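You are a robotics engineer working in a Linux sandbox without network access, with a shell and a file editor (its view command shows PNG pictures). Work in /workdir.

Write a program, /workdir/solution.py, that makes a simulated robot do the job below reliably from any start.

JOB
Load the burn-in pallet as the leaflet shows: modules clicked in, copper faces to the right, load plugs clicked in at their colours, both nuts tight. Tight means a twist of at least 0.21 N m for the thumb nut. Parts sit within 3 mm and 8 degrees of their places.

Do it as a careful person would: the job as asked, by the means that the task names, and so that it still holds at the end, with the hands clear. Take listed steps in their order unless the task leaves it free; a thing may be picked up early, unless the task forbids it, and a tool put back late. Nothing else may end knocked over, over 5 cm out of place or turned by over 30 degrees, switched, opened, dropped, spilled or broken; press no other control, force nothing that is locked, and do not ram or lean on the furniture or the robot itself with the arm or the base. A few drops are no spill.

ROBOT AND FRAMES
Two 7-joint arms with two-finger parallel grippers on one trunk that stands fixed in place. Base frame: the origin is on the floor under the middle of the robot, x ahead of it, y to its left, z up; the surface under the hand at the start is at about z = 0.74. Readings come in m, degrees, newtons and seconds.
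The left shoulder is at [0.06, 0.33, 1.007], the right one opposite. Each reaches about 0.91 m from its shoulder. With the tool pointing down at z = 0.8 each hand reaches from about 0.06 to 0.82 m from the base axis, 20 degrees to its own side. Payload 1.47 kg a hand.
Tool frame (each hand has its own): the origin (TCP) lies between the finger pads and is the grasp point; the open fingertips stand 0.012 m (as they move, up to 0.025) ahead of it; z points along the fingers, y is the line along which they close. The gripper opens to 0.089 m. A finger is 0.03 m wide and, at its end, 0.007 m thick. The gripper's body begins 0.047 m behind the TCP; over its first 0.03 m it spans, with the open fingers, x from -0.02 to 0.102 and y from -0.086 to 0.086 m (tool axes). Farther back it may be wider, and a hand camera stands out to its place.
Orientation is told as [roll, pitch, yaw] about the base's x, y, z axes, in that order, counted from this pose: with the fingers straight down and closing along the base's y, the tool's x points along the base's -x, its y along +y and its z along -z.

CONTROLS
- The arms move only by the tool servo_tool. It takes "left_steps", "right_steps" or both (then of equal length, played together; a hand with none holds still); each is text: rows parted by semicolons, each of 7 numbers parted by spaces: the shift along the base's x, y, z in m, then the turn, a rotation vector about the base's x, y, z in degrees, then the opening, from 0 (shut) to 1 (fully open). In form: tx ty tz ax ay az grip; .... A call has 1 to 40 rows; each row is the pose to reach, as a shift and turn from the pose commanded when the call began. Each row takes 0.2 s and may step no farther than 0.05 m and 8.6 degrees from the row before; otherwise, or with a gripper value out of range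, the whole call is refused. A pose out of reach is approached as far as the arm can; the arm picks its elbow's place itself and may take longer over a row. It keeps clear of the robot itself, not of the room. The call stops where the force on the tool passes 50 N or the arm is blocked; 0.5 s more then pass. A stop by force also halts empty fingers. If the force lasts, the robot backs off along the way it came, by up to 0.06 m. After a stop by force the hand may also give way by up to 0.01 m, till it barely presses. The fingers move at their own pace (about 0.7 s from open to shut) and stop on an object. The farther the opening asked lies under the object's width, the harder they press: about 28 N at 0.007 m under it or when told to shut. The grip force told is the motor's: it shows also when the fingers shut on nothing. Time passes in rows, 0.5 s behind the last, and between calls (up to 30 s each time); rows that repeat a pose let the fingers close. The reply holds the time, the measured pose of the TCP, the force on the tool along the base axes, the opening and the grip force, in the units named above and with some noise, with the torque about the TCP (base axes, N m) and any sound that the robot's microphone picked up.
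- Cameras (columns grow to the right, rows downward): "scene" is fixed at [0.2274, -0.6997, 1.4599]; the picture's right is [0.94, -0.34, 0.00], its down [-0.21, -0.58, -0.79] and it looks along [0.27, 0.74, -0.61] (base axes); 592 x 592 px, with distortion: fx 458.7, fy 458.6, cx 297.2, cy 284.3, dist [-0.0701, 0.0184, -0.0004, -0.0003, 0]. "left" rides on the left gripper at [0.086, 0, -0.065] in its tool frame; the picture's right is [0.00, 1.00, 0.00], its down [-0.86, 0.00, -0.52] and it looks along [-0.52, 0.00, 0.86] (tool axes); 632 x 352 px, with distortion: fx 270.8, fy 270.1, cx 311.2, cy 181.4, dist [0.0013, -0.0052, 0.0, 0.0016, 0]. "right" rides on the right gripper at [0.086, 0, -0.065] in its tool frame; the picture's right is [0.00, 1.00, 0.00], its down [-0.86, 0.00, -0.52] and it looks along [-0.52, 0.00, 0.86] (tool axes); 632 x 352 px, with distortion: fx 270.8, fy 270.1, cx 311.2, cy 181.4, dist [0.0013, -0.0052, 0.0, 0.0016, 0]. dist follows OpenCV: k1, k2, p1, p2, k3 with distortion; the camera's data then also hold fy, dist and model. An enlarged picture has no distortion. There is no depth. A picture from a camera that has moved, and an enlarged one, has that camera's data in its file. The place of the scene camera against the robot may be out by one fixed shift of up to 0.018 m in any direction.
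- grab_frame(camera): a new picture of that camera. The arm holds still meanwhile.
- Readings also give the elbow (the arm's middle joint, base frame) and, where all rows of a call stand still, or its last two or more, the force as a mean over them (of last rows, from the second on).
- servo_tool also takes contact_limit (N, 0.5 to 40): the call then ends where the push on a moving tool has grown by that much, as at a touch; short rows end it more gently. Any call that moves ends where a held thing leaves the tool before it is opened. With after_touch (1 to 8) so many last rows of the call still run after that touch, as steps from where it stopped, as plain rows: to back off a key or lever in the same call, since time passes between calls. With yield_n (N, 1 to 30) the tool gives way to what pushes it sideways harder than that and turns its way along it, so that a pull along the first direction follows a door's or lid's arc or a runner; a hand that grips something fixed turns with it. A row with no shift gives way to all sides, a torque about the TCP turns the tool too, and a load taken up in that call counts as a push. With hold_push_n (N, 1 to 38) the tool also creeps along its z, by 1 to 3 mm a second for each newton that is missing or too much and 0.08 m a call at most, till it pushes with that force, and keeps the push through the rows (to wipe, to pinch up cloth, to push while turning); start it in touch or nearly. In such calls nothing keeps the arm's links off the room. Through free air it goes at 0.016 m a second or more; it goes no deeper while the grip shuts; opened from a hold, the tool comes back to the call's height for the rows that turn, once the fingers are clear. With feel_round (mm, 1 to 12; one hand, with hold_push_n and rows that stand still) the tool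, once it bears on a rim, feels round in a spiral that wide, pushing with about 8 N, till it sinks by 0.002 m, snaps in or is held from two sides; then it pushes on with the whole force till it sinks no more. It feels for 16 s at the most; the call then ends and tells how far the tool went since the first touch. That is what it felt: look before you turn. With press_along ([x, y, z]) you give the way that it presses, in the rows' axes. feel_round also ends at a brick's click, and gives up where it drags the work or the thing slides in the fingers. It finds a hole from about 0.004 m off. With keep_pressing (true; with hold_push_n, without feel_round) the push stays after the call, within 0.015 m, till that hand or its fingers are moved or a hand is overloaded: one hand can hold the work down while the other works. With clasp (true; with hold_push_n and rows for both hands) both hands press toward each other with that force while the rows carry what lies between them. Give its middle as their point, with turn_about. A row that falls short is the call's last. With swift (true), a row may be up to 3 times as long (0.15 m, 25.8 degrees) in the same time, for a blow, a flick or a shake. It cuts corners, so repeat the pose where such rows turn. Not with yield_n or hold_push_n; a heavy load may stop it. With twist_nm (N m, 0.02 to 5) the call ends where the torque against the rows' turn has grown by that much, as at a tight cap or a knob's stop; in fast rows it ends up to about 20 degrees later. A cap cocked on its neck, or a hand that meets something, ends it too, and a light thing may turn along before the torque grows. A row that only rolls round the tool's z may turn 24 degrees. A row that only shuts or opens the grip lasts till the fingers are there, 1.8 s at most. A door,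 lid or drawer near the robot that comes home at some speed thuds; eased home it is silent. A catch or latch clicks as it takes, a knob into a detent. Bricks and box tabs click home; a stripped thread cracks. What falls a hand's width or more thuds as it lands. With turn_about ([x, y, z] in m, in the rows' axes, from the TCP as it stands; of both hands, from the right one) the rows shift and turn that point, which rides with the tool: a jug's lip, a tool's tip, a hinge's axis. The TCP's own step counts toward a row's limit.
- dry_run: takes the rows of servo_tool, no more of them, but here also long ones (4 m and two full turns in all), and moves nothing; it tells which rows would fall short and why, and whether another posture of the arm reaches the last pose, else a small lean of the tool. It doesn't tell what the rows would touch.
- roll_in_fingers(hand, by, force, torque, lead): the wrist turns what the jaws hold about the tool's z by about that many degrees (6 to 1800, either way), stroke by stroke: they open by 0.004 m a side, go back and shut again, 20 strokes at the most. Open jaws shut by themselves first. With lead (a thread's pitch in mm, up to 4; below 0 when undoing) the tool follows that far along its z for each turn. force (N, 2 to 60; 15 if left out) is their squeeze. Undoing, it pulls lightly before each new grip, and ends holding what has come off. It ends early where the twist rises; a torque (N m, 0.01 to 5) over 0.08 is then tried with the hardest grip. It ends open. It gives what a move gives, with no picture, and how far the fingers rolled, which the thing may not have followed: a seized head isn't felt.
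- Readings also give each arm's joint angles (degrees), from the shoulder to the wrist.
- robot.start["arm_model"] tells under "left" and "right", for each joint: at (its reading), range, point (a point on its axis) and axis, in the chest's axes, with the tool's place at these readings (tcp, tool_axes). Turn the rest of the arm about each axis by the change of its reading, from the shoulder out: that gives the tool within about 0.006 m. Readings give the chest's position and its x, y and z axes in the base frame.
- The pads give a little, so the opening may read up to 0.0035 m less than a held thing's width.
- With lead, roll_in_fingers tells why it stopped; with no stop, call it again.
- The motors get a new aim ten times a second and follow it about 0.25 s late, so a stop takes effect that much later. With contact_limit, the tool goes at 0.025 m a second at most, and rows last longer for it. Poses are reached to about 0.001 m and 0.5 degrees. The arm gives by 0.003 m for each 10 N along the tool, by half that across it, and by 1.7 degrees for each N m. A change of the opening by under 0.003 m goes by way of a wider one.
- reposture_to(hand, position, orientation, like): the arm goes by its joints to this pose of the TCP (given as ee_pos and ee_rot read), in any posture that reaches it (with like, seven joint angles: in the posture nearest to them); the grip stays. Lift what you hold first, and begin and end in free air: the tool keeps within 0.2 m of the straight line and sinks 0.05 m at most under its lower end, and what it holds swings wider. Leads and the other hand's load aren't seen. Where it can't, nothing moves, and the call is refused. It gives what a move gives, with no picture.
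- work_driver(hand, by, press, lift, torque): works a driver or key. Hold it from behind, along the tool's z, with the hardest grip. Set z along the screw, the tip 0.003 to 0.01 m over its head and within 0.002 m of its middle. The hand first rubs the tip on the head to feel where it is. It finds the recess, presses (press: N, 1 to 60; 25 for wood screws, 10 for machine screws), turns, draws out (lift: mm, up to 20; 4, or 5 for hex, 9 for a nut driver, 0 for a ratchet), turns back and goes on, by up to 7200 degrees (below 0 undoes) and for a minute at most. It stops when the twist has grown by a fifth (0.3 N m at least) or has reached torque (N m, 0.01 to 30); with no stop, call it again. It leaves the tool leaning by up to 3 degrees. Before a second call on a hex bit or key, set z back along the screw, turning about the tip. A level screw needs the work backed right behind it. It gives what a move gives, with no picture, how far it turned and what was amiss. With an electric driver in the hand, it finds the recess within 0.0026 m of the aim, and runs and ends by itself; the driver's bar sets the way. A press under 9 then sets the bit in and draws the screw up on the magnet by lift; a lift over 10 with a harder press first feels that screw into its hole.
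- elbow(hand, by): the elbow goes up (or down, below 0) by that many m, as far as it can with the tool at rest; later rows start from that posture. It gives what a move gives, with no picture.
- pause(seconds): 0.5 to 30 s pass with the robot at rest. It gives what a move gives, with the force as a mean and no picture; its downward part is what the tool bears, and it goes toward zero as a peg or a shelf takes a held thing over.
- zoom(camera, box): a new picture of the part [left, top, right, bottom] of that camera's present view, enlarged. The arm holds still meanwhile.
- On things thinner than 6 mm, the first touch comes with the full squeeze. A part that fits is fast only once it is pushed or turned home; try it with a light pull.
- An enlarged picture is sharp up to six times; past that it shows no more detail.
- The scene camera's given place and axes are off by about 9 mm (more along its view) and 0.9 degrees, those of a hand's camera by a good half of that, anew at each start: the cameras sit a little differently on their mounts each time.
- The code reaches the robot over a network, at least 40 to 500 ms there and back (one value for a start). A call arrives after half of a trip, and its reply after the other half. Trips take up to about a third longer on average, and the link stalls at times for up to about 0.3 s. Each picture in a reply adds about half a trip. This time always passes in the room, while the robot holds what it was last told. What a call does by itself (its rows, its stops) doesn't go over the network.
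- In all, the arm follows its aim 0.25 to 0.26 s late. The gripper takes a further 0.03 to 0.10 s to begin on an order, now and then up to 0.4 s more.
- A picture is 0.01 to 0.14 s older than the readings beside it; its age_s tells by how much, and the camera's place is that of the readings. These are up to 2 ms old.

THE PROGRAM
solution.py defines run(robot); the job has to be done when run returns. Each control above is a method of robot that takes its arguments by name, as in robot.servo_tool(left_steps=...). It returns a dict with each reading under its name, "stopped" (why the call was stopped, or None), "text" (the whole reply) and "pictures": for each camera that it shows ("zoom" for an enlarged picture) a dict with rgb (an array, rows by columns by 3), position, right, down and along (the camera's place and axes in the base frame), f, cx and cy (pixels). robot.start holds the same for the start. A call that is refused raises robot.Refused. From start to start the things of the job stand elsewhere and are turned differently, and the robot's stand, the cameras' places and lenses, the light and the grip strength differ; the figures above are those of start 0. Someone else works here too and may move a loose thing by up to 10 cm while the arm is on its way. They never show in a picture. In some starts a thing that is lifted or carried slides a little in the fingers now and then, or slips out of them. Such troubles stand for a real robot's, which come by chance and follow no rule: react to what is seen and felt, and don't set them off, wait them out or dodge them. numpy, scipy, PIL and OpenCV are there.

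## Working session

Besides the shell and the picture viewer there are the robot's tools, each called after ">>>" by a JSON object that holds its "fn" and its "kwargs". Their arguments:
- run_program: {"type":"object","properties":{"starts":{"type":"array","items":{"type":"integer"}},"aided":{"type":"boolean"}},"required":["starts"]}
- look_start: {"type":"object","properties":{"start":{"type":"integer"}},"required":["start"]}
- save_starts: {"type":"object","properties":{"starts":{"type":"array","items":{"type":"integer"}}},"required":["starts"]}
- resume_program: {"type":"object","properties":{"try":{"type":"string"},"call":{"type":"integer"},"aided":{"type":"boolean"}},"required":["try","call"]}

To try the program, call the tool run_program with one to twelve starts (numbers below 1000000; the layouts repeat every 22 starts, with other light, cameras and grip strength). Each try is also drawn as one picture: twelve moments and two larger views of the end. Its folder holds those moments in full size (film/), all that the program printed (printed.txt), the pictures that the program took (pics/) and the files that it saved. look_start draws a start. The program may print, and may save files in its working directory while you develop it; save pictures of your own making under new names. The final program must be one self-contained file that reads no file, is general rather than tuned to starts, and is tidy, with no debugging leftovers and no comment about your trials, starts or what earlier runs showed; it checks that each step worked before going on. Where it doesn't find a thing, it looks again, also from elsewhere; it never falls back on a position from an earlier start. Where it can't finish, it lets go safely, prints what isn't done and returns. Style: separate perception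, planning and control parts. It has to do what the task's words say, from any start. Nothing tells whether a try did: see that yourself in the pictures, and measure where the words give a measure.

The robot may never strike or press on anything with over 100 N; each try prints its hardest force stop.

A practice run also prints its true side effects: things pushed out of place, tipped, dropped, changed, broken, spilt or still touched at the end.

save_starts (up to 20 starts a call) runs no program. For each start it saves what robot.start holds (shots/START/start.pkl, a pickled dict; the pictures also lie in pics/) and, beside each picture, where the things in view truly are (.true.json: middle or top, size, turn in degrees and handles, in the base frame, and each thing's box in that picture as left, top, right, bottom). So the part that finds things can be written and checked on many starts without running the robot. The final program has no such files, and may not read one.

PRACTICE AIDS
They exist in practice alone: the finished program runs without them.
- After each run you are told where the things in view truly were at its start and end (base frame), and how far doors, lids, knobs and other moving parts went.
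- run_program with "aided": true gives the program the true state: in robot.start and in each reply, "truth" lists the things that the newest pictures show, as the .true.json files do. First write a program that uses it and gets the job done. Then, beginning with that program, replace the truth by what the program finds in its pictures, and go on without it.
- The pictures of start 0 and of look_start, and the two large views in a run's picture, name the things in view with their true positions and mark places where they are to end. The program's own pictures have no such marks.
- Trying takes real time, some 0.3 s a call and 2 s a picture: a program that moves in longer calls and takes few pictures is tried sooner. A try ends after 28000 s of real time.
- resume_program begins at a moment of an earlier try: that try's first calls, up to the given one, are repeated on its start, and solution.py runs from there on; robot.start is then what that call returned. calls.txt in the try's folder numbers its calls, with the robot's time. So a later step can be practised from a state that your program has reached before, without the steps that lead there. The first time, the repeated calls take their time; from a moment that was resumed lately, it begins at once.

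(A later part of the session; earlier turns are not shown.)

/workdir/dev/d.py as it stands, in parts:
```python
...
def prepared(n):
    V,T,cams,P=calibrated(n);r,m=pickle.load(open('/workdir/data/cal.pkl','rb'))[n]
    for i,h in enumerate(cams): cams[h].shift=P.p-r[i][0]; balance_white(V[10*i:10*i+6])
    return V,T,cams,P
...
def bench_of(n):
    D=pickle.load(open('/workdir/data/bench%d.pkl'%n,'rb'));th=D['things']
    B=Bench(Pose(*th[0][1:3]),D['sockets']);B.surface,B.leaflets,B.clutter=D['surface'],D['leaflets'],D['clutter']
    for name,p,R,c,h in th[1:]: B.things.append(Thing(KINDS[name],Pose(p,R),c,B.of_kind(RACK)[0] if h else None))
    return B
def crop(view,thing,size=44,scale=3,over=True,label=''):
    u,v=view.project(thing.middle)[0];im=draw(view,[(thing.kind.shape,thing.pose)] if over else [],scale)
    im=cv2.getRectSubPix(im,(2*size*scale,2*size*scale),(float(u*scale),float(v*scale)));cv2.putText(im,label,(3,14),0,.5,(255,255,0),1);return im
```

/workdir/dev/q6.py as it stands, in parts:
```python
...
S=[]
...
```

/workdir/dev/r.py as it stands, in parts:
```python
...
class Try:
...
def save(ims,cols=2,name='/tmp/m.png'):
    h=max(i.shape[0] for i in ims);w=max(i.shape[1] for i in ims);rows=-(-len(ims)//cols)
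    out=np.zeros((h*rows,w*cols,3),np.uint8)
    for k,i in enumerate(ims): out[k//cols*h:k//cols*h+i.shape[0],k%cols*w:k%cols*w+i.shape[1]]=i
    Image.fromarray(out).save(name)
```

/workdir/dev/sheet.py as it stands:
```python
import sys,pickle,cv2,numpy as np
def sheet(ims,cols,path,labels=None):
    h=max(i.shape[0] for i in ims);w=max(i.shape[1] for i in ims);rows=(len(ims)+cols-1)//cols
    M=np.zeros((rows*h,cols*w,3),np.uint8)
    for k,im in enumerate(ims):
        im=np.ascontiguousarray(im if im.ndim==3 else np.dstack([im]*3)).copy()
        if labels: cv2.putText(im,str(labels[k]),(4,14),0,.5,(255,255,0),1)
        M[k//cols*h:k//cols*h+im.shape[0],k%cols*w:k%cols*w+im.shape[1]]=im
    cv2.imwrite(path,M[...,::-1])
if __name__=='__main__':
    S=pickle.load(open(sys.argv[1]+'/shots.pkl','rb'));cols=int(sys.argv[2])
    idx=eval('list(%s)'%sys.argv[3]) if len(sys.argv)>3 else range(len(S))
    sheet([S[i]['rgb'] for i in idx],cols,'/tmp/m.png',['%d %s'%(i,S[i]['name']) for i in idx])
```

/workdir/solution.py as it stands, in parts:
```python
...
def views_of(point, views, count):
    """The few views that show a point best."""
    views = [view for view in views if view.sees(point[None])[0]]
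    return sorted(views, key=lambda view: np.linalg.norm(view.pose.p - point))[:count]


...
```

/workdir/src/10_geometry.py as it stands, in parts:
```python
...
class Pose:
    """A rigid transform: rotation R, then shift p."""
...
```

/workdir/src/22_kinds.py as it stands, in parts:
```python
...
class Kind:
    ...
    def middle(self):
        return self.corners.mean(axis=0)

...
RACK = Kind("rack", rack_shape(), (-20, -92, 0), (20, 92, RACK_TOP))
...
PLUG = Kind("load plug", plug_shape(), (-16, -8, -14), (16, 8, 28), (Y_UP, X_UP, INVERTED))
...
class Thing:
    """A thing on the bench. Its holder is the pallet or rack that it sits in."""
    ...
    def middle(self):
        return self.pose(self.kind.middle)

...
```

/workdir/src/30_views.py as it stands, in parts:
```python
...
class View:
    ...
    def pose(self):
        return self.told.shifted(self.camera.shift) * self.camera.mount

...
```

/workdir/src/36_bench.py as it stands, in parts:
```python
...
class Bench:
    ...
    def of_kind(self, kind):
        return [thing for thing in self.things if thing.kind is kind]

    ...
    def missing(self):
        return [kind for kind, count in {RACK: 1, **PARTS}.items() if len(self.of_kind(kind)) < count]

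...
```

View /tmp/m.png

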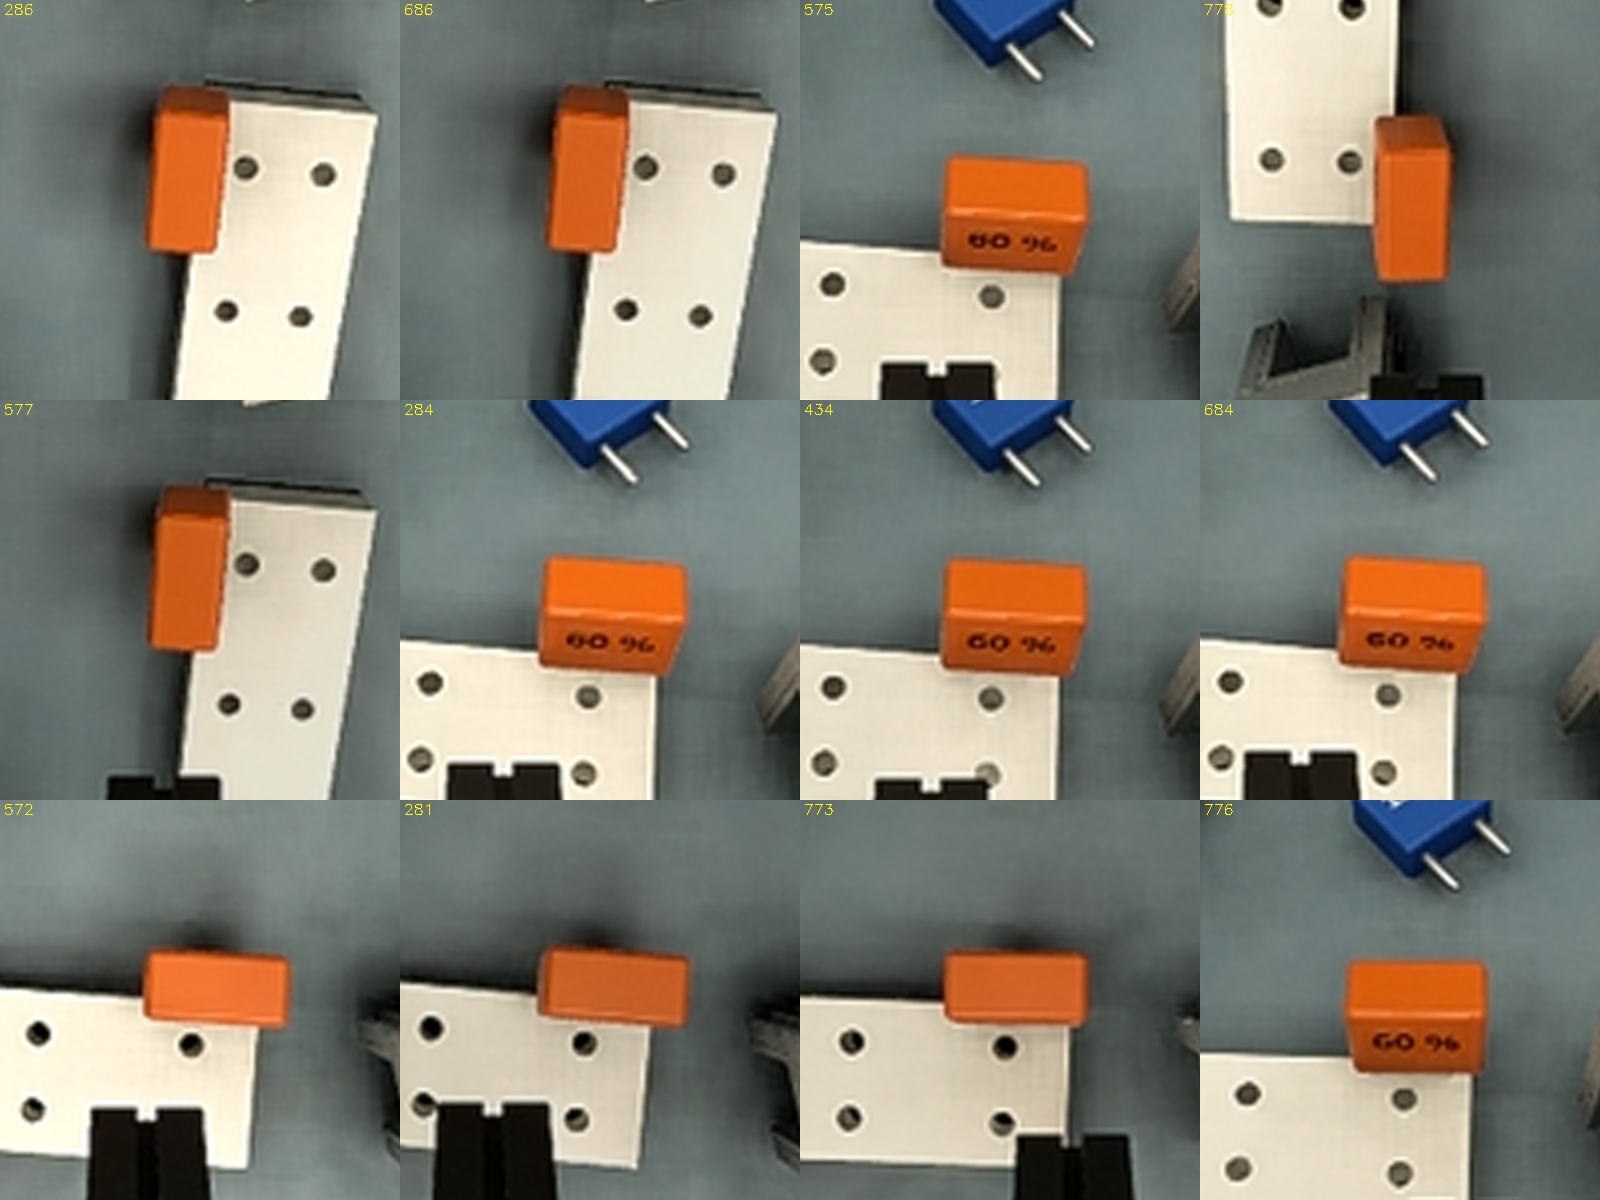

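```bash
cd /workdir/dev && cat t5.py; ls ../data | head -80; cat load.py; cat t6.py t7.py
```

```text
from d import *
ims=[]
for n in eval(sys.argv[1]):
    V,T,cams=data(n);S=V[:6]+V[10:16];t0=time.time()
    for i in (0,10): balance_white(V[i:i+6])
    G=guess_pallet(S,ROUGH_FLOOR);r=[]
    for i in (0,10):
        p,s=calibrate(G,V[i+6:i+10],V[i:i+6]);r.append((p,s));G=[p]
    P=r[0][0].toward(r[1][0],.5)
    for (p,s),c in zip(r,cams.values()): c.shift=P.p-p.p
    B=Bench(P,read_labels(P,V));t1=time.time();B.map_surface(S);F=B.search(S);t2=time.time();B.map_clutter(S)
    t=[t for t in T if t['name']=='burn-in pallet'][0]
    print('layout',n,'%.2f %.2f'%(r[0][1],r[1][1]),round(wrap(P.yaw-t['yaw']),1),[c[0] for c in sorted(B.sockets,key=B.sockets.get)],'missing',[k.name for k in B.missing()],'t %.0f %.0f %.0f'%(t1-t0,t2-t1,time.time()-t2))
    o=[]
    for kind in (RACK,*PARTS):
        ok=[m for m,t in F if t.kind is kind and t in B.things];bad=[m for m,t in F if t.kind is kind and not any(t.overlaps(x) for x in B.things if x.kind is kind)]
        o.append('%s %.2f/%.2f'%(kind.name.split()[-1],min(ok+[1]),max(bad+[0])))
    print('    ',' '.join(o),'racked',[('%.2f'%m) for m,t in B.racked_plugs(S)])
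    for t in T:
        d,x=min(((np.linalg.norm((x.middle-t['centre'])[:2]),x) for x in B.things),key=lambda e:e[0])
        if d>.002 or x.kind.name not in t['name'] or x.colour not in t['name'] or (x.kind is MODULE and abs(wrap(x.pose.yaw-t['yaw']))>2): print('     ??',t['name'],t['centre'],t['yaw'],x,x.middle,x.pose.yaw)
    pickle.dump(dict(floor=B.floor,sockets=B.sockets,surface=B.surface,leaflets=B.leaflets,clutter=B.clutter,things=[(x.kind.name,x.pose.p,x.pose.R,x.colour,x.holder is not None) for x in B.things]),open('/workdir/data/bench%d.pkl'%n,'wb'))
bench0.pkl
bench1.pkl
bench10.pkl
bench11.pkl
bench12.pkl
bench13.pkl
bench14.pkl
bench15.pkl
bench16.pkl
bench17.pkl
bench18.pkl
bench19.pkl
bench2.pkl
bench3.pkl
bench4.pkl
bench5.pkl
bench6.pkl
bench7.pkl
bench8.pkl
bench9.pkl
cal.pkl
shots0.pkl
shots1.pkl
shots10.pkl
shots11.pkl
shots12.pkl
shots13.pkl
shots14.pkl
shots15.pkl
shots16.pkl
shots17.pkl
shots18.pkl
shots19.pkl
shots2.pkl
shots3.pkl
shots4.pkl
shots5.pkl
shots6.pkl
shots7.pkl
shots8.pkl
shots9.pkl
truth0.pkl
truth1.pkl
truth10.pkl
truth11.pkl
truth12.pkl
truth13.pkl
truth14.pkl
truth15.pkl
truth16.pkl
truth17.pkl
truth18.pkl
truth19.pkl
truth2.pkl
truth3.pkl
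truth4.pkl
truth5.pkl
truth6.pkl
truth7.pkl
truth8.pkl
truth9.pkl
"""Executes the source parts into the importing module (development)."""
import os,glob
os.environ['OPENBLAS_NUM_THREADS']='1'
def load(ns,skip=()):
    for f in sorted(glob.glob('/workdir/src/*.py')):
        if not any(k in f for k in skip): exec(compile(open(f).read(),f,'exec'),ns)
    ns['np'].set_printoptions(precision=4,suppress=True,linewidth=200)
from d import *
ims=[];chart=CHART;floor=.74
for n in eval(sys.argv[1]):
    V,T,cams=data(n);S=V[:6]+V[10:16]
    for i in (0,10): balance_white(V[i:i+6])
    green = seen = 0
    for view in S:
        green += np.int32(chart.marked(view, has_tone(view.hsv, "green") & view.clear, floor + BOARD_TOP * MM))
        seen += np.int32(chart.marked(view, view.clear, floor + BOARD_TOP * MM))
    ims.append(np.uint8(255*green/np.maximum(seen,1))[::-1,::-1]);print(n,len(guess_pallet(S,CHART,.74)))
sheet(ims,2,'/tmp/m.png',eval(sys.argv[1]))
from d import *
import cProfile,pstats
V,T,cams,P=prepared(1);S=V[:6]+V[10:16];B=Bench(P,{});B.map_surface(S)
pr=cProfile.Profile();pr.enable();F=B.search(S);pr.disable();pstats.Stats(pr).sort_stats('cumtime').print_stats(22)
ims=[]
def show(t):
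    vs=views_of(t.middle,S,4)
    r=[crop(v,t,label='%.2f %.2f'%(edge_support(t.kind.shape,t.pose,[v]),tone_support(t.kind.shape,t.pose,[v]))) for v in vs];return r+[r[0]*0]*(4-len(r))
for m,t in F:
    if t.kind is SLEEVE and m>.45 or t.kind is RACK and m>.3: ims+=show(t);print(t,m,t.middle)
for n,k,xy in ((5,PLUG,(.547,-.235,-2)),(16,PLUG,(.636,-.191,123))):
    V,T,cams,P=prepared(n);S=V[:6]+V[10:16]
    p,m=settle_on_edges(k,k.resting(k.rests[0],*xy[:2],P.p[2],xy[2]),views_of(np.array([*xy[:2],.75]),S,4));print(m);ims+=show(Thing(k,p))
sheet(ims,8,'/tmp/m.png')
```

```bash
cd /workdir/dev && cat > u3.py <<'E'
from d import *
for n in range(20):
    B=bench_of(n)
    r=B.of_kind(RACK)
    print(n,[k.name for k in B.missing()],'racked',sum(t.holder is not None for t in B.things),'pallet %s'%np.round(B.pallet.pose.p[:2],2),'rack',np.round(r[0].pose.p[:2],2) if r else None,'maxx %.2f'%max(t.middle[0] for t in B.things),'miny %.2f maxy %.2f'%(min(t.middle[1] for t in B.things),max(t.middle[1] for t in B.things)))
V,T,cams,P=prepared(4);S=V[:6]+V[10:16]
save([v.rgb for v in S[6:]],3)
E
python3 u3.py
```

```text
0 [] racked 1 pallet [0.6  0.12] rack [ 0.7  -0.17] maxx 0.88 miny -0.32 maxy 0.54
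1 [] racked 4 pallet [ 0.46 -0.02] rack [ 0.68 -0.3 ] maxx 0.82 miny -0.50 maxy 0.43
2 [] racked 2 pallet [ 0.59 -0.02] rack [ 0.68 -0.32] maxx 0.87 miny -0.49 maxy 0.32
3 [] racked 1 pallet [0.6  0.12] rack [ 0.7  -0.16] maxx 0.77 miny -0.35 maxy 0.55
4 ['load plug', 'thumb nut'] racked 1 pallet [0.58 0.11] rack [ 0.7  -0.21] maxx 0.85 miny -0.36 maxy 0.49
5 [] racked 0 pallet [ 0.6  -0.01] rack [ 0.7  -0.31] maxx 0.81 miny -0.45 maxy 0.37
6 [] racked 2 pallet [ 0.58 -0.02] rack [ 0.7  -0.32] maxx 0.89 miny -0.46 maxy 0.44
7 [] racked 2 pallet [0.52 0.02] rack [ 0.71 -0.32] maxx 0.91 miny -0.43 maxy 0.41
8 [] racked 0 pallet [ 0.6  -0.03] rack [ 0.7  -0.31] maxx 0.81 miny -0.46 maxy 0.36
9 [] racked 2 pallet [0.58 0.08] rack [ 0.71 -0.21] maxx 0.83 miny -0.38 maxy 0.50
10 [] racked 3 pallet [ 0.53 -0.03] rack [ 0.7 -0.3] maxx 0.85 miny -0.48 maxy 0.42
11 [] racked 0 pallet [0.53 0.13] rack [ 0.7  -0.16] maxx 0.84 miny -0.29 maxy 0.57
12 [] racked 2 pallet [0.58 0.08] rack [ 0.7  -0.21] maxx 0.79 miny -0.39 maxy 0.46
13 ['heat sink'] racked 2 pallet [0.49 0.07] rack [ 0.69 -0.2 ] maxx 0.83 miny -0.40 maxy 0.43
14 [] racked 3 pallet [ 0.54 -0.04] rack [ 0.67 -0.29] maxx 0.78 miny -0.46 maxy 0.39
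15 [] racked 1 pallet [0.48 0.07] rack [ 0.7  -0.21] maxx 0.86 miny -0.36 maxy 0.46
16 [] racked 2 pallet [0.5 0.1] rack [ 0.7  -0.22] maxx 0.86 miny -0.38 maxy 0.48
17 [] racked 0 pallet [0.59 0.1 ] rack [ 0.7  -0.22] maxx 0.84 miny -0.38 maxy 0.43
18 ['power module'] racked 1 pallet [0.57 0.14] rack [ 0.7  -0.12] maxx 0.81 miny -0.29 maxy 0.61
19 [] racked 1 pallet [ 0.52 -0.01] rack [ 0.75 -0.31] maxx 0.85 miny -0.49 maxy 0.43Traceback (most recent call last):
  File "/workdir/dev/u3.py", line 7, in <module>
    save([v.rgb for v in S[6:]],3)
    ^^^^
NameError: name 'save' is not defined
```

View /tmp/m.png

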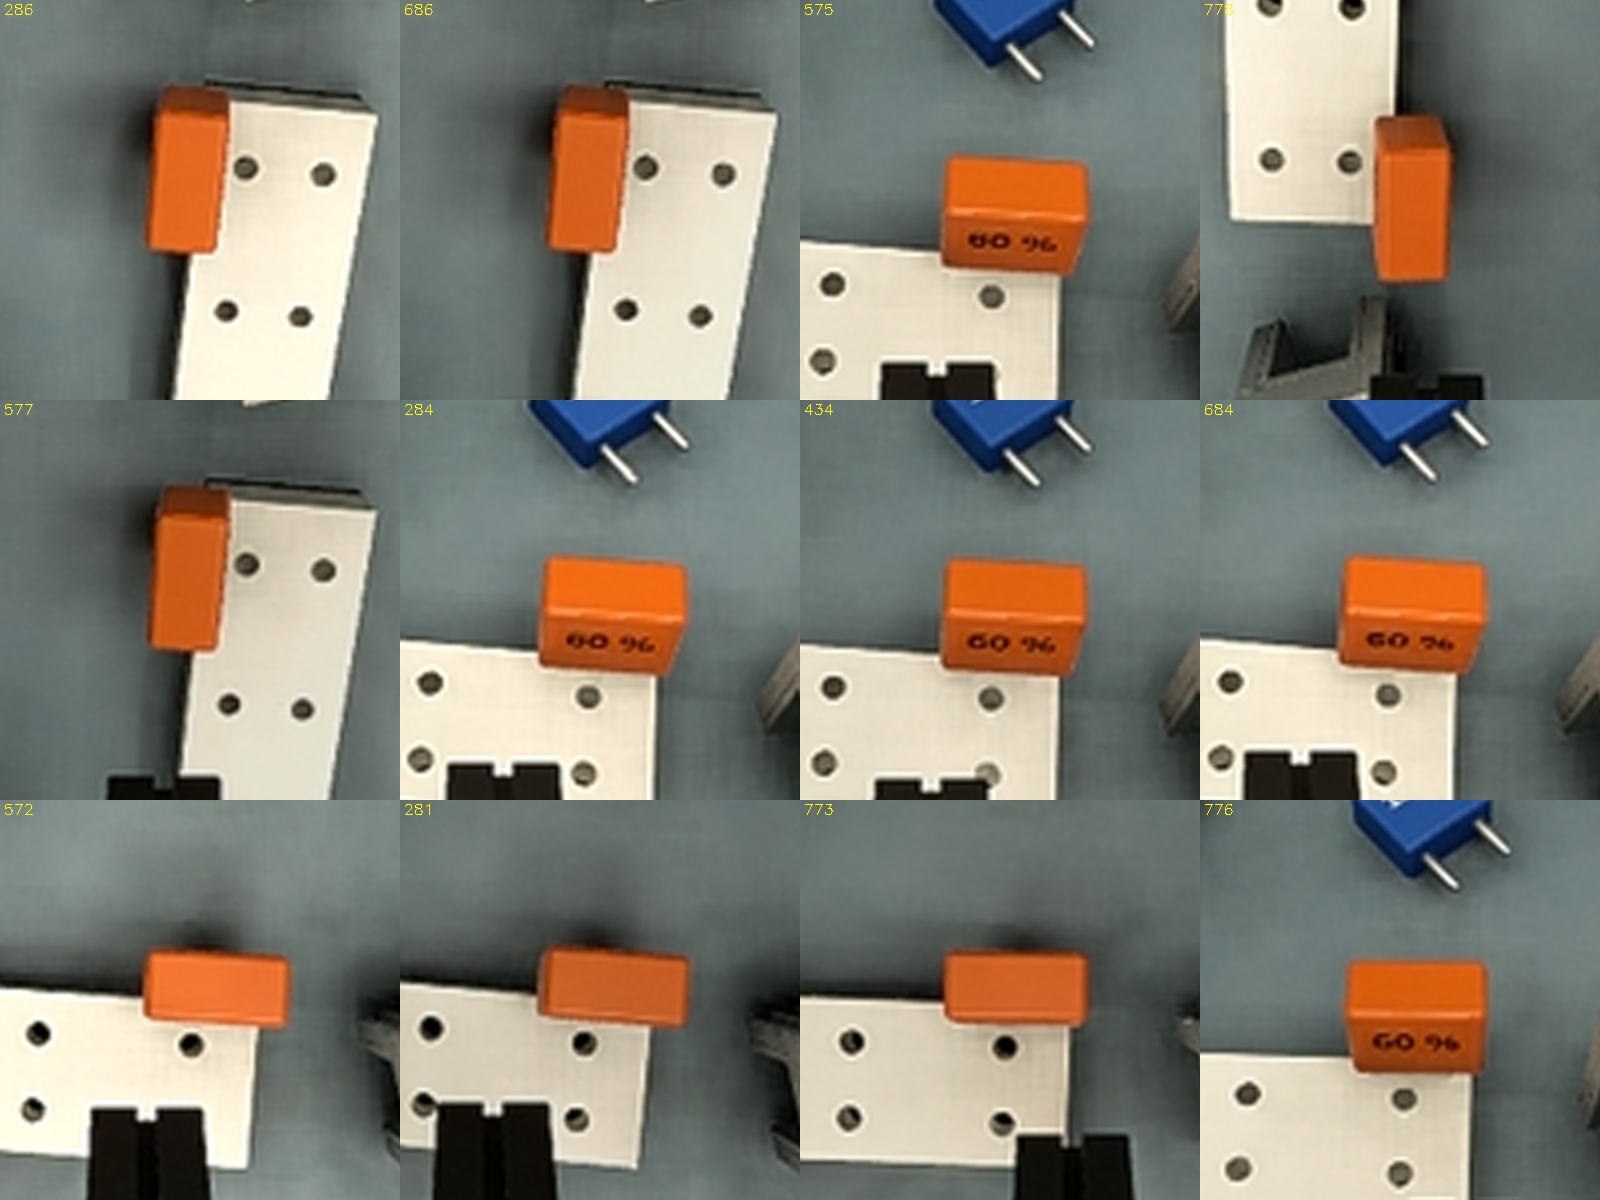

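```bash
cd /workdir/dev && cat > u3.py <<'E'
from r import *
ims=[]
for n,sl in ((13,slice(6,12)),(18,slice(0,6))):
    B=bench_of(n)
    V,T,cams,P=prepared(n);S=V[:6]+V[10:16]
    for t in T:
        d,x=min(((np.linalg.norm((x.middle-t['centre'])[:2]),x) for x in B.things),key=lambda e:e[0])
        if d>.003:
            print(n,t)
            for v in views_of(np.array(t['centre']),S,4): ims.append(crop(v,Thing(PLUG,Pose(t['centre'])),size=60,scale=3,over=False,label=str(n)))
save(ims,4)
E
python3 u3.py
```

```text
13 {'name': 'heat sink', 'centre': [0.326, -0.258, 0.767], 'size': [0.038, 0.041, 0.054], 'yaw': 24.0, 'tilt': 0, 'foot_top_z': [0.74, 0.794]}
18 {'name': 'power module', 'centre': [0.314, 0.348, 0.761], 'size': [0.02, 0.09, 0.042], 'yaw': -39.0, 'tilt': 0, 'foot_top_z': [0.74, 0.782]}
```

View /tmp/m.png

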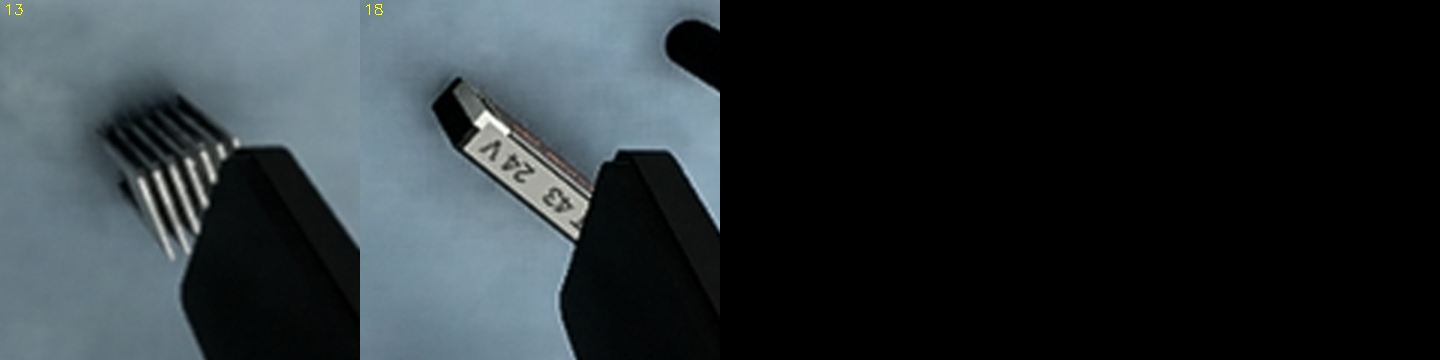

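```bash
cd /workdir && for s in 1 2 3 5; do echo "== $s"; grep -n "roll_\|tighten\|screw_on" runs/017_start$s/log.txt | cut -c1-330; done; cd dev; cat > u4.py <<'E'
from r import *
T=Try('017_start2')
for k,(name,kw,r) in T.calls.items():
    if name=='roll_in_fingers': print(k,kw,[l for l in r['text'].split('\n') if not l.startswith(('chest','truth')) and (l.startswith(kw['hand']+'_ft') or not l.startswith(('left','right')))])
E
python3 u4.py | cut -c1-700
```

```text
== 1
691:> screw_on Stop(P(317.7 14.2 870.5 y-142.9 t0.1) o46 L0) 150
692:  #416 1029s roll_ r n1 by=1800 [316.4  13.8 867.6] [0.1, 0.2, 86.9] F [-0.2 -0.1  0.1] w44.9 q  ['fingers rolled: 1030.0', 'strokes: 7']
693:  #417 1090s roll_ r n1 by=1800 [316.5  14.2 863.4] [0.7, -0.1, 86.7] F [0.1 0.  0.1] w44.9 q  ['fingers rolled: 900.0', 'strokes: 6']
694:  #418 1124s roll_ r n1 by=1180.3999999999987 [316.2  13.5 862.2] [-0.1, -0.7, -169.1] F [-0.1 -0.1 -0. ] w45.0 q  ['fingers rolled: 311.0', 'strokes: 4', 'stopped: the twist at the wrist rose to the torque asked for']
695:  = tighten True cpu0.2
777:> screw_on Stop(P(592.6 -102.1 871.3 y-172.8 t0.1) o46 L0) -150
778:  #465 1303s roll_ r n1 by=1800 [ 593.1 -102.3  867.7] [0.7, 0.1, 47.3] F [-0.1  0.   0. ] w44.4 q  ['fingers rolled: 1040.0', 'strokes: 7']
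779:  #466 1363s roll_ r n1 by=1800 [ 592.9 -102.3  865.4] [-0.3, -0.2, 37.2] F [ 0.1  0.1 -0.1] w44.4 q  ['fingers rolled: 910.0', 'strokes: 6']
780:  #467 1398s roll_ r n1 by=1160.3999999999987 [ 592.9 -102.4  864.6] [0.0, 0.7, -174.7] F [ 0.  0. -0.] w44.8 q  ['fingers rolled: 262.0', 'strokes: 4', 'stopped: the twist at the wrist rose to the torque asked for']
781:  = tighten True cpu0.3
786:> retighten thumb nut@P(316.4 14.3 831.8 y-142.8 t0.0)
791:  #474 1419s roll_ r n1 by=720.0 [317.   14.3 862.5] [-0.1, 0.0, -142.6] F [-0.1 -0.3 -0. ] w44.6 q  ['fingers rolled: 0.0', 'strokes: 2', 'stopped: the twist at the wrist rose to the torque asked for']
792:  = tighten True cpu0.0
794:> retighten thumb nut@P(593.2 -102.9 831.8 y7.3 t0.0)
799:  #479 1438s roll_ r n1 by=720.0 [ 591.9 -102.3  862.8] [0.1, 0.0, -173.8] F [-0.  -0.1 -0.1] w44.5 q  ['fingers rolled: 1.0', 'strokes: 2', 'stopped: the twist at the wrist rose to the torque asked for']
800:  = tighten True cpu0.0
== 2
672:> screw_on Stop(P(615.5 -173.6 869.9 y-164.3 t0.1) o46 L0) 150
673:  #409 1015s roll_ r n1 by=1800 [ 614.8 -173.5  866.2] [-0.4, -0.4, 35.2] F [-0.1  0.1 -0.3] w44.6 q  ['fingers rolled: 1060.0', 'strokes: 7']
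674:  #410 1074s roll_ r n1 by=1800 [ 614.8 -173.4  862.9] [-0.3, 0.2, 4.8] F [-0.1  0.4  0.1] w44.2 q  ['fingers rolled: 930.0', 'strokes: 6']
675:  #411 1106s roll_ r n1 by=1120.3999999999987 [ 615.3 -173.4  862.6] [0.0, 0.3, 158.4] F [0.  0.1 0.1] w44.2 q  ['fingers rolled: 184.0', 'strokes: 4', 'stopped: the twist at the wrist rose to the torque asked for']
676:  = tighten True cpu0.2
704:> screw_on Stop(P(611.8 125.5 870.1 y135.7 t0.3) o46 L0) -150
705:  #427 1196s roll_ l n1 by=1800 [611.  126.6 864.2] [0.8, -0.1, -24.8] F [-0.2 -0.1  0.1] w44.7 q  ['fingers rolled: 1060.0', 'strokes: 7']
706:  #428 1266s roll_ l n1 by=1800 [611.4 126.8 860.5] [0.1, -0.3, -24.9] F [-0.1  0.1  0.1] w44.4 q  ['fingers rolled: 1080.0', 'strokes: 7']
707:  #429 1288s roll_ l n1 by=970.3999999999987 [610.6 127.1 859.9] [0.0, 0.2, 152.1] F [0.1 0.1 0. ] w43.9 q  ['fingers rolled: 47.0', 'strokes: 2', 'stopped: the twist at the wrist rose to the torque asked for']
708:  = tighten True cpu0.2
713:> retighten thumb nut@P(614.7 -173.7 831.6 y-164.3 t0.0)
721:  #438 1326s roll_ r n1 by=720.0 [ 615.  -172.5  862.4] [0.1, 0.0, 126.7] F [-0.1  0.1  0. ] w44.3 q  ['fingers rolled: 60.0', 'strokes: 4', 'stopped: the twist at the wrist rose to the torque asked for']
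722:  = tighten True cpu0.0
724:> retighten thumb nut@P(610.7 126.7 831.6 y-44.2 t0.0)
732:  #445 1363s roll_ l n1 by=720.0 [611.1 127.3 862.9] [0.1, -0.2, 59.3] F [-0.1 -0.2 -0.1] w45.8 q  ['fingers rolled: 70.0', 'strokes: 4', 'stopped: the twist at the wrist rose to the torque asked for']
733:  = tighten True cpu0.0
== 3
558:> screw_on Stop(P(631.4 273.9 870.6 y-152.9 t0.0) o46 L0) -150
559:  #337 861s roll_ l n1 by=1800 [631.8 273.5 865.6] [-0.2, -0.4, -13.1] F [ 0.   0.1 -0. ] w44.7 q  ['fingers rolled: 1120.0', 'strokes: 7']
560:  #338 920s roll_ l n1 by=1800 [631.6 273.6 862.1] [0.0, 0.4, -14.0] F [-0.1 -0.   0.1] w44.7 q  ['fingers rolled: 900.0', 'strokes: 6']
561:  #339 944s roll_ l n1 by=1090.3999999999987 [632.4 273.9 862. ] [0.5, -0.1, 60.9] F [-0.3 -0.   0. ] w44.7 q  ['fingers rolled: 134.0', 'strokes: 3', 'stopped: the twist at the wrist rose to the torque asked for']
562:  = tighten True cpu0.2
591:> screw_on Stop(P(616.7 -25.8 870.2 y-167.7 t0.0) o46 L0) 150
592:  #356 1042s roll_ r n1 by=1800 [616.8 -26.4 864.8] [0.3, 0.5, 52.2] F [-0.1 -0.2 -0. ] w45.0 q  ['fingers rolled: 1040.0', 'strokes: 7']
593:  #357 1103s roll_ r n1 by=1800 [617.4 -26.  861. ] [0.5, -0.1, 41.9] F [-0.2 -0.1 -0.1] w45.0 q  ['fingers rolled: 910.0', 'strokes: 6']
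594:  #358 1137s roll_ r n1 by=1160.3999999999987 [617.1 -26.1 859.4] [-0.4, -0.2, -149.6] F [ 0.   0.1 -0.3] w45.1 q  ['fingers rolled: 233.0', 'strokes: 4', 'stopped: the twist at the wrist rose to the torque asked for']
595:  = tighten True cpu0.2
600:> retighten thumb nut@P(617.1 -25.7 831.8 y-167.7 t0.0)
605:  #365 1179s roll_ r n1 by=720.0 [616.8 -26.1 860.3] [-0.1, -0.1, -160.1] F [ 0.1  0.1 -0.1] w45.0 q  ['fingers rolled: 153.0', 'strokes: 5', 'stopped: the twist at the wrist rose to the torque asked for']
606:  = tighten True cpu0.1
608:> retighten thumb nut@P(631.1 273.7 831.8 y27.2 t0.0)
616:  #372 1258s roll_ l n1 by=720.0 [630.6 274.1 863.8] [0.2, -0.1, 145.8] F [-0.1 -0.3  0. ] w44.9 q  ['fingers rolled: 585.0', 'strokes: 9', 'stopped: the twist at the wrist rose to the torque asked for']
617:  = tighten True cpu0.1
== 5
682:> screw_on Stop(P(623.9 134.9 870.5 y-166.1 t0.2) o46 L0) -150
683:  #411 1034s roll_ l n1 by=1800 [624.  134.1 867.3] [0.8, 0.0, -26.6] F [ 0.1  0.  -0.2] w44.4 q  ['fingers rolled: 1120.0', 'strokes: 7']
684:  #412 1093s roll_ l n1 by=1800 [623.4 135.1 864.7] [0.4, -0.6, -27.2] F [ 0.1 -0.2 -0.2] w44.4 q  ['fingers rolled: 900.0', 'strokes: 6']
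685:  #413 1117s roll_ l n1 by=1090.3999999999987 [623.9 135.5 864.5] [-0.2, -0.7, 48.7] F [-0.  -0.1  0. ] w44.4 q  ['fingers rolled: 134.0', 'strokes: 3', 'stopped: the twist at the wrist rose to the torque asked for']
686:  = tighten True cpu0.2
716:> screw_on Stop(P(617.0 -164.6 870.3 y163.9 t0.3) o46 L0) 150
717:  #431 1216s roll_ r n1 by=1800 [ 617.  -165.3  865.3] [-0.6, -0.1, 32.7] F [-0.1  0.  -0.1] w44.9 q  ['fingers rolled: 1030.0', 'strokes: 7']
718:  #432 1275s roll_ r n1 by=1800 [ 617.9 -165.1  862.1] [0.1, 0.3, 32.4] F [ 0.   0.2 -0.3] w44.6 q  ['fingers rolled: 900.0', 'strokes: 6']
719:  #433 1309s roll_ r n1 by=1180.3999999999987 [ 617.5 -165.4  860.5] [0.0, -0.2, -175.5] F [ 0.2  0.1 -0. ] w44.3 q  ['fingers rolled: 259.0', 'strokes: 4', 'stopped: the twist at the wrist rose to the torque asked for']
720:  = tighten True cpu0.3
725:> retighten thumb nut@P(623.2 135.2 831.8 y-166.1 t0.0)
733:  #442 1363s roll_ l n1 by=720.0 [623.4 134.9 863. ] [0.1, -0.5, 165.4] F [ 0.1 -0.1  0.2] w44.4 q  ['fingers rolled: 264.0', 'strokes: 5', 'stopped: the twist at the wrist rose to the torque asked for']
734:  = tighten True cpu0.1
736:> retighten thumb nut@P(617.7 -164.3 831.8 y-16.0 t0.0)
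744:  #449 1388s roll_ r n1 by=720.0 [ 617.7 -165.2  860.3] [-0.1, -0.4, 152.5] F [ 0.1 -0.1 -0.1] w45.2 q  ['fingers rolled: 1.0', 'strokes: 2', 'stopped: the twist at the wrist rose to the torque asked for']
745:  = tighten True cpu0.0
409 {'hand': 'right', 'by': 1800, 'force': 15, 'torque': 0.3, 'lead': 1.25} ['time_s: 1014.7', 'right_ft_torque: [-0.02, -0.03, 0.0]', 'fingers rolled: 1060.0', 'strokes: 7']
410 {'hand': 'right', 'by': 1800, 'force': 15, 'torque': 0.3, 'lead': 1.25} ['time_s: 1074.0', 'right_ft_torque: [0.0, 0.0, 0.01]', 'fingers rolled: 930.0', 'strokes: 6']
411 {'hand': 'right', 'by': 1120.3999999999987, 'force': 15, 'torque': 0.3, 'lead': 1.25} ['time_s: 1106.0', 'right_ft_torque: [-0.05, 0.01, 0.01]', 'fingers rolled: 184.0', 'strokes: 4', 'stopped: the twist at the wrist rose to the torque asked for']
427 {'hand': 'left', 'by': 1800, 'force': 15, 'torque': 0.3, 'lead': 1.25} ['time_s: 1196.4', 'left_ft_torque: [0.03, 0.0, 0.0]', 'fingers rolled: 1060.0', 'strokes: 7']
428 {'hand': 'left', 'by': 1800, 'force': 15, 'torque': 0.3, 'lead': 1.25} ['time_s: 1265.8', 'left_ft_torque: [0.01, -0.03, 0.0]', 'fingers rolled: 1080.0', 'strokes: 7']
429 {'hand': 'left', 'by': 970.3999999999987, 'force': 15, 'torque': 0.3, 'lead': 1.25} ['time_s: 1288.5', 'left_ft_torque: [-0.02, -0.01, -0.01]', 'fingers rolled: 47.0', 'strokes: 2', 'stopped: the twist at the wrist rose to the torque asked for']
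438 {'hand': 'right', 'by': 720.0, 'force': 15, 'torque': 0.3, 'lead': 1.25} ['time_s: 1326.5', 'right_ft_torque: [0.02, 0.02, 0.01]', 'fingers rolled: 60.0', 'strokes: 4', 'stopped: the twist at the wrist rose to the torque asked for']
445 {'hand': 'left', 'by': 720.0, 'force': 15, 'torque': 0.3, 'lead': 1.25} ['time_s: 1363.0', 'left_ft_torque: [0.01, -0.03, -0.01]', 'fingers rolled: 70.0', 'strokes: 4', 'stopped: the twist at the wrist rose to the torque asked for']
```

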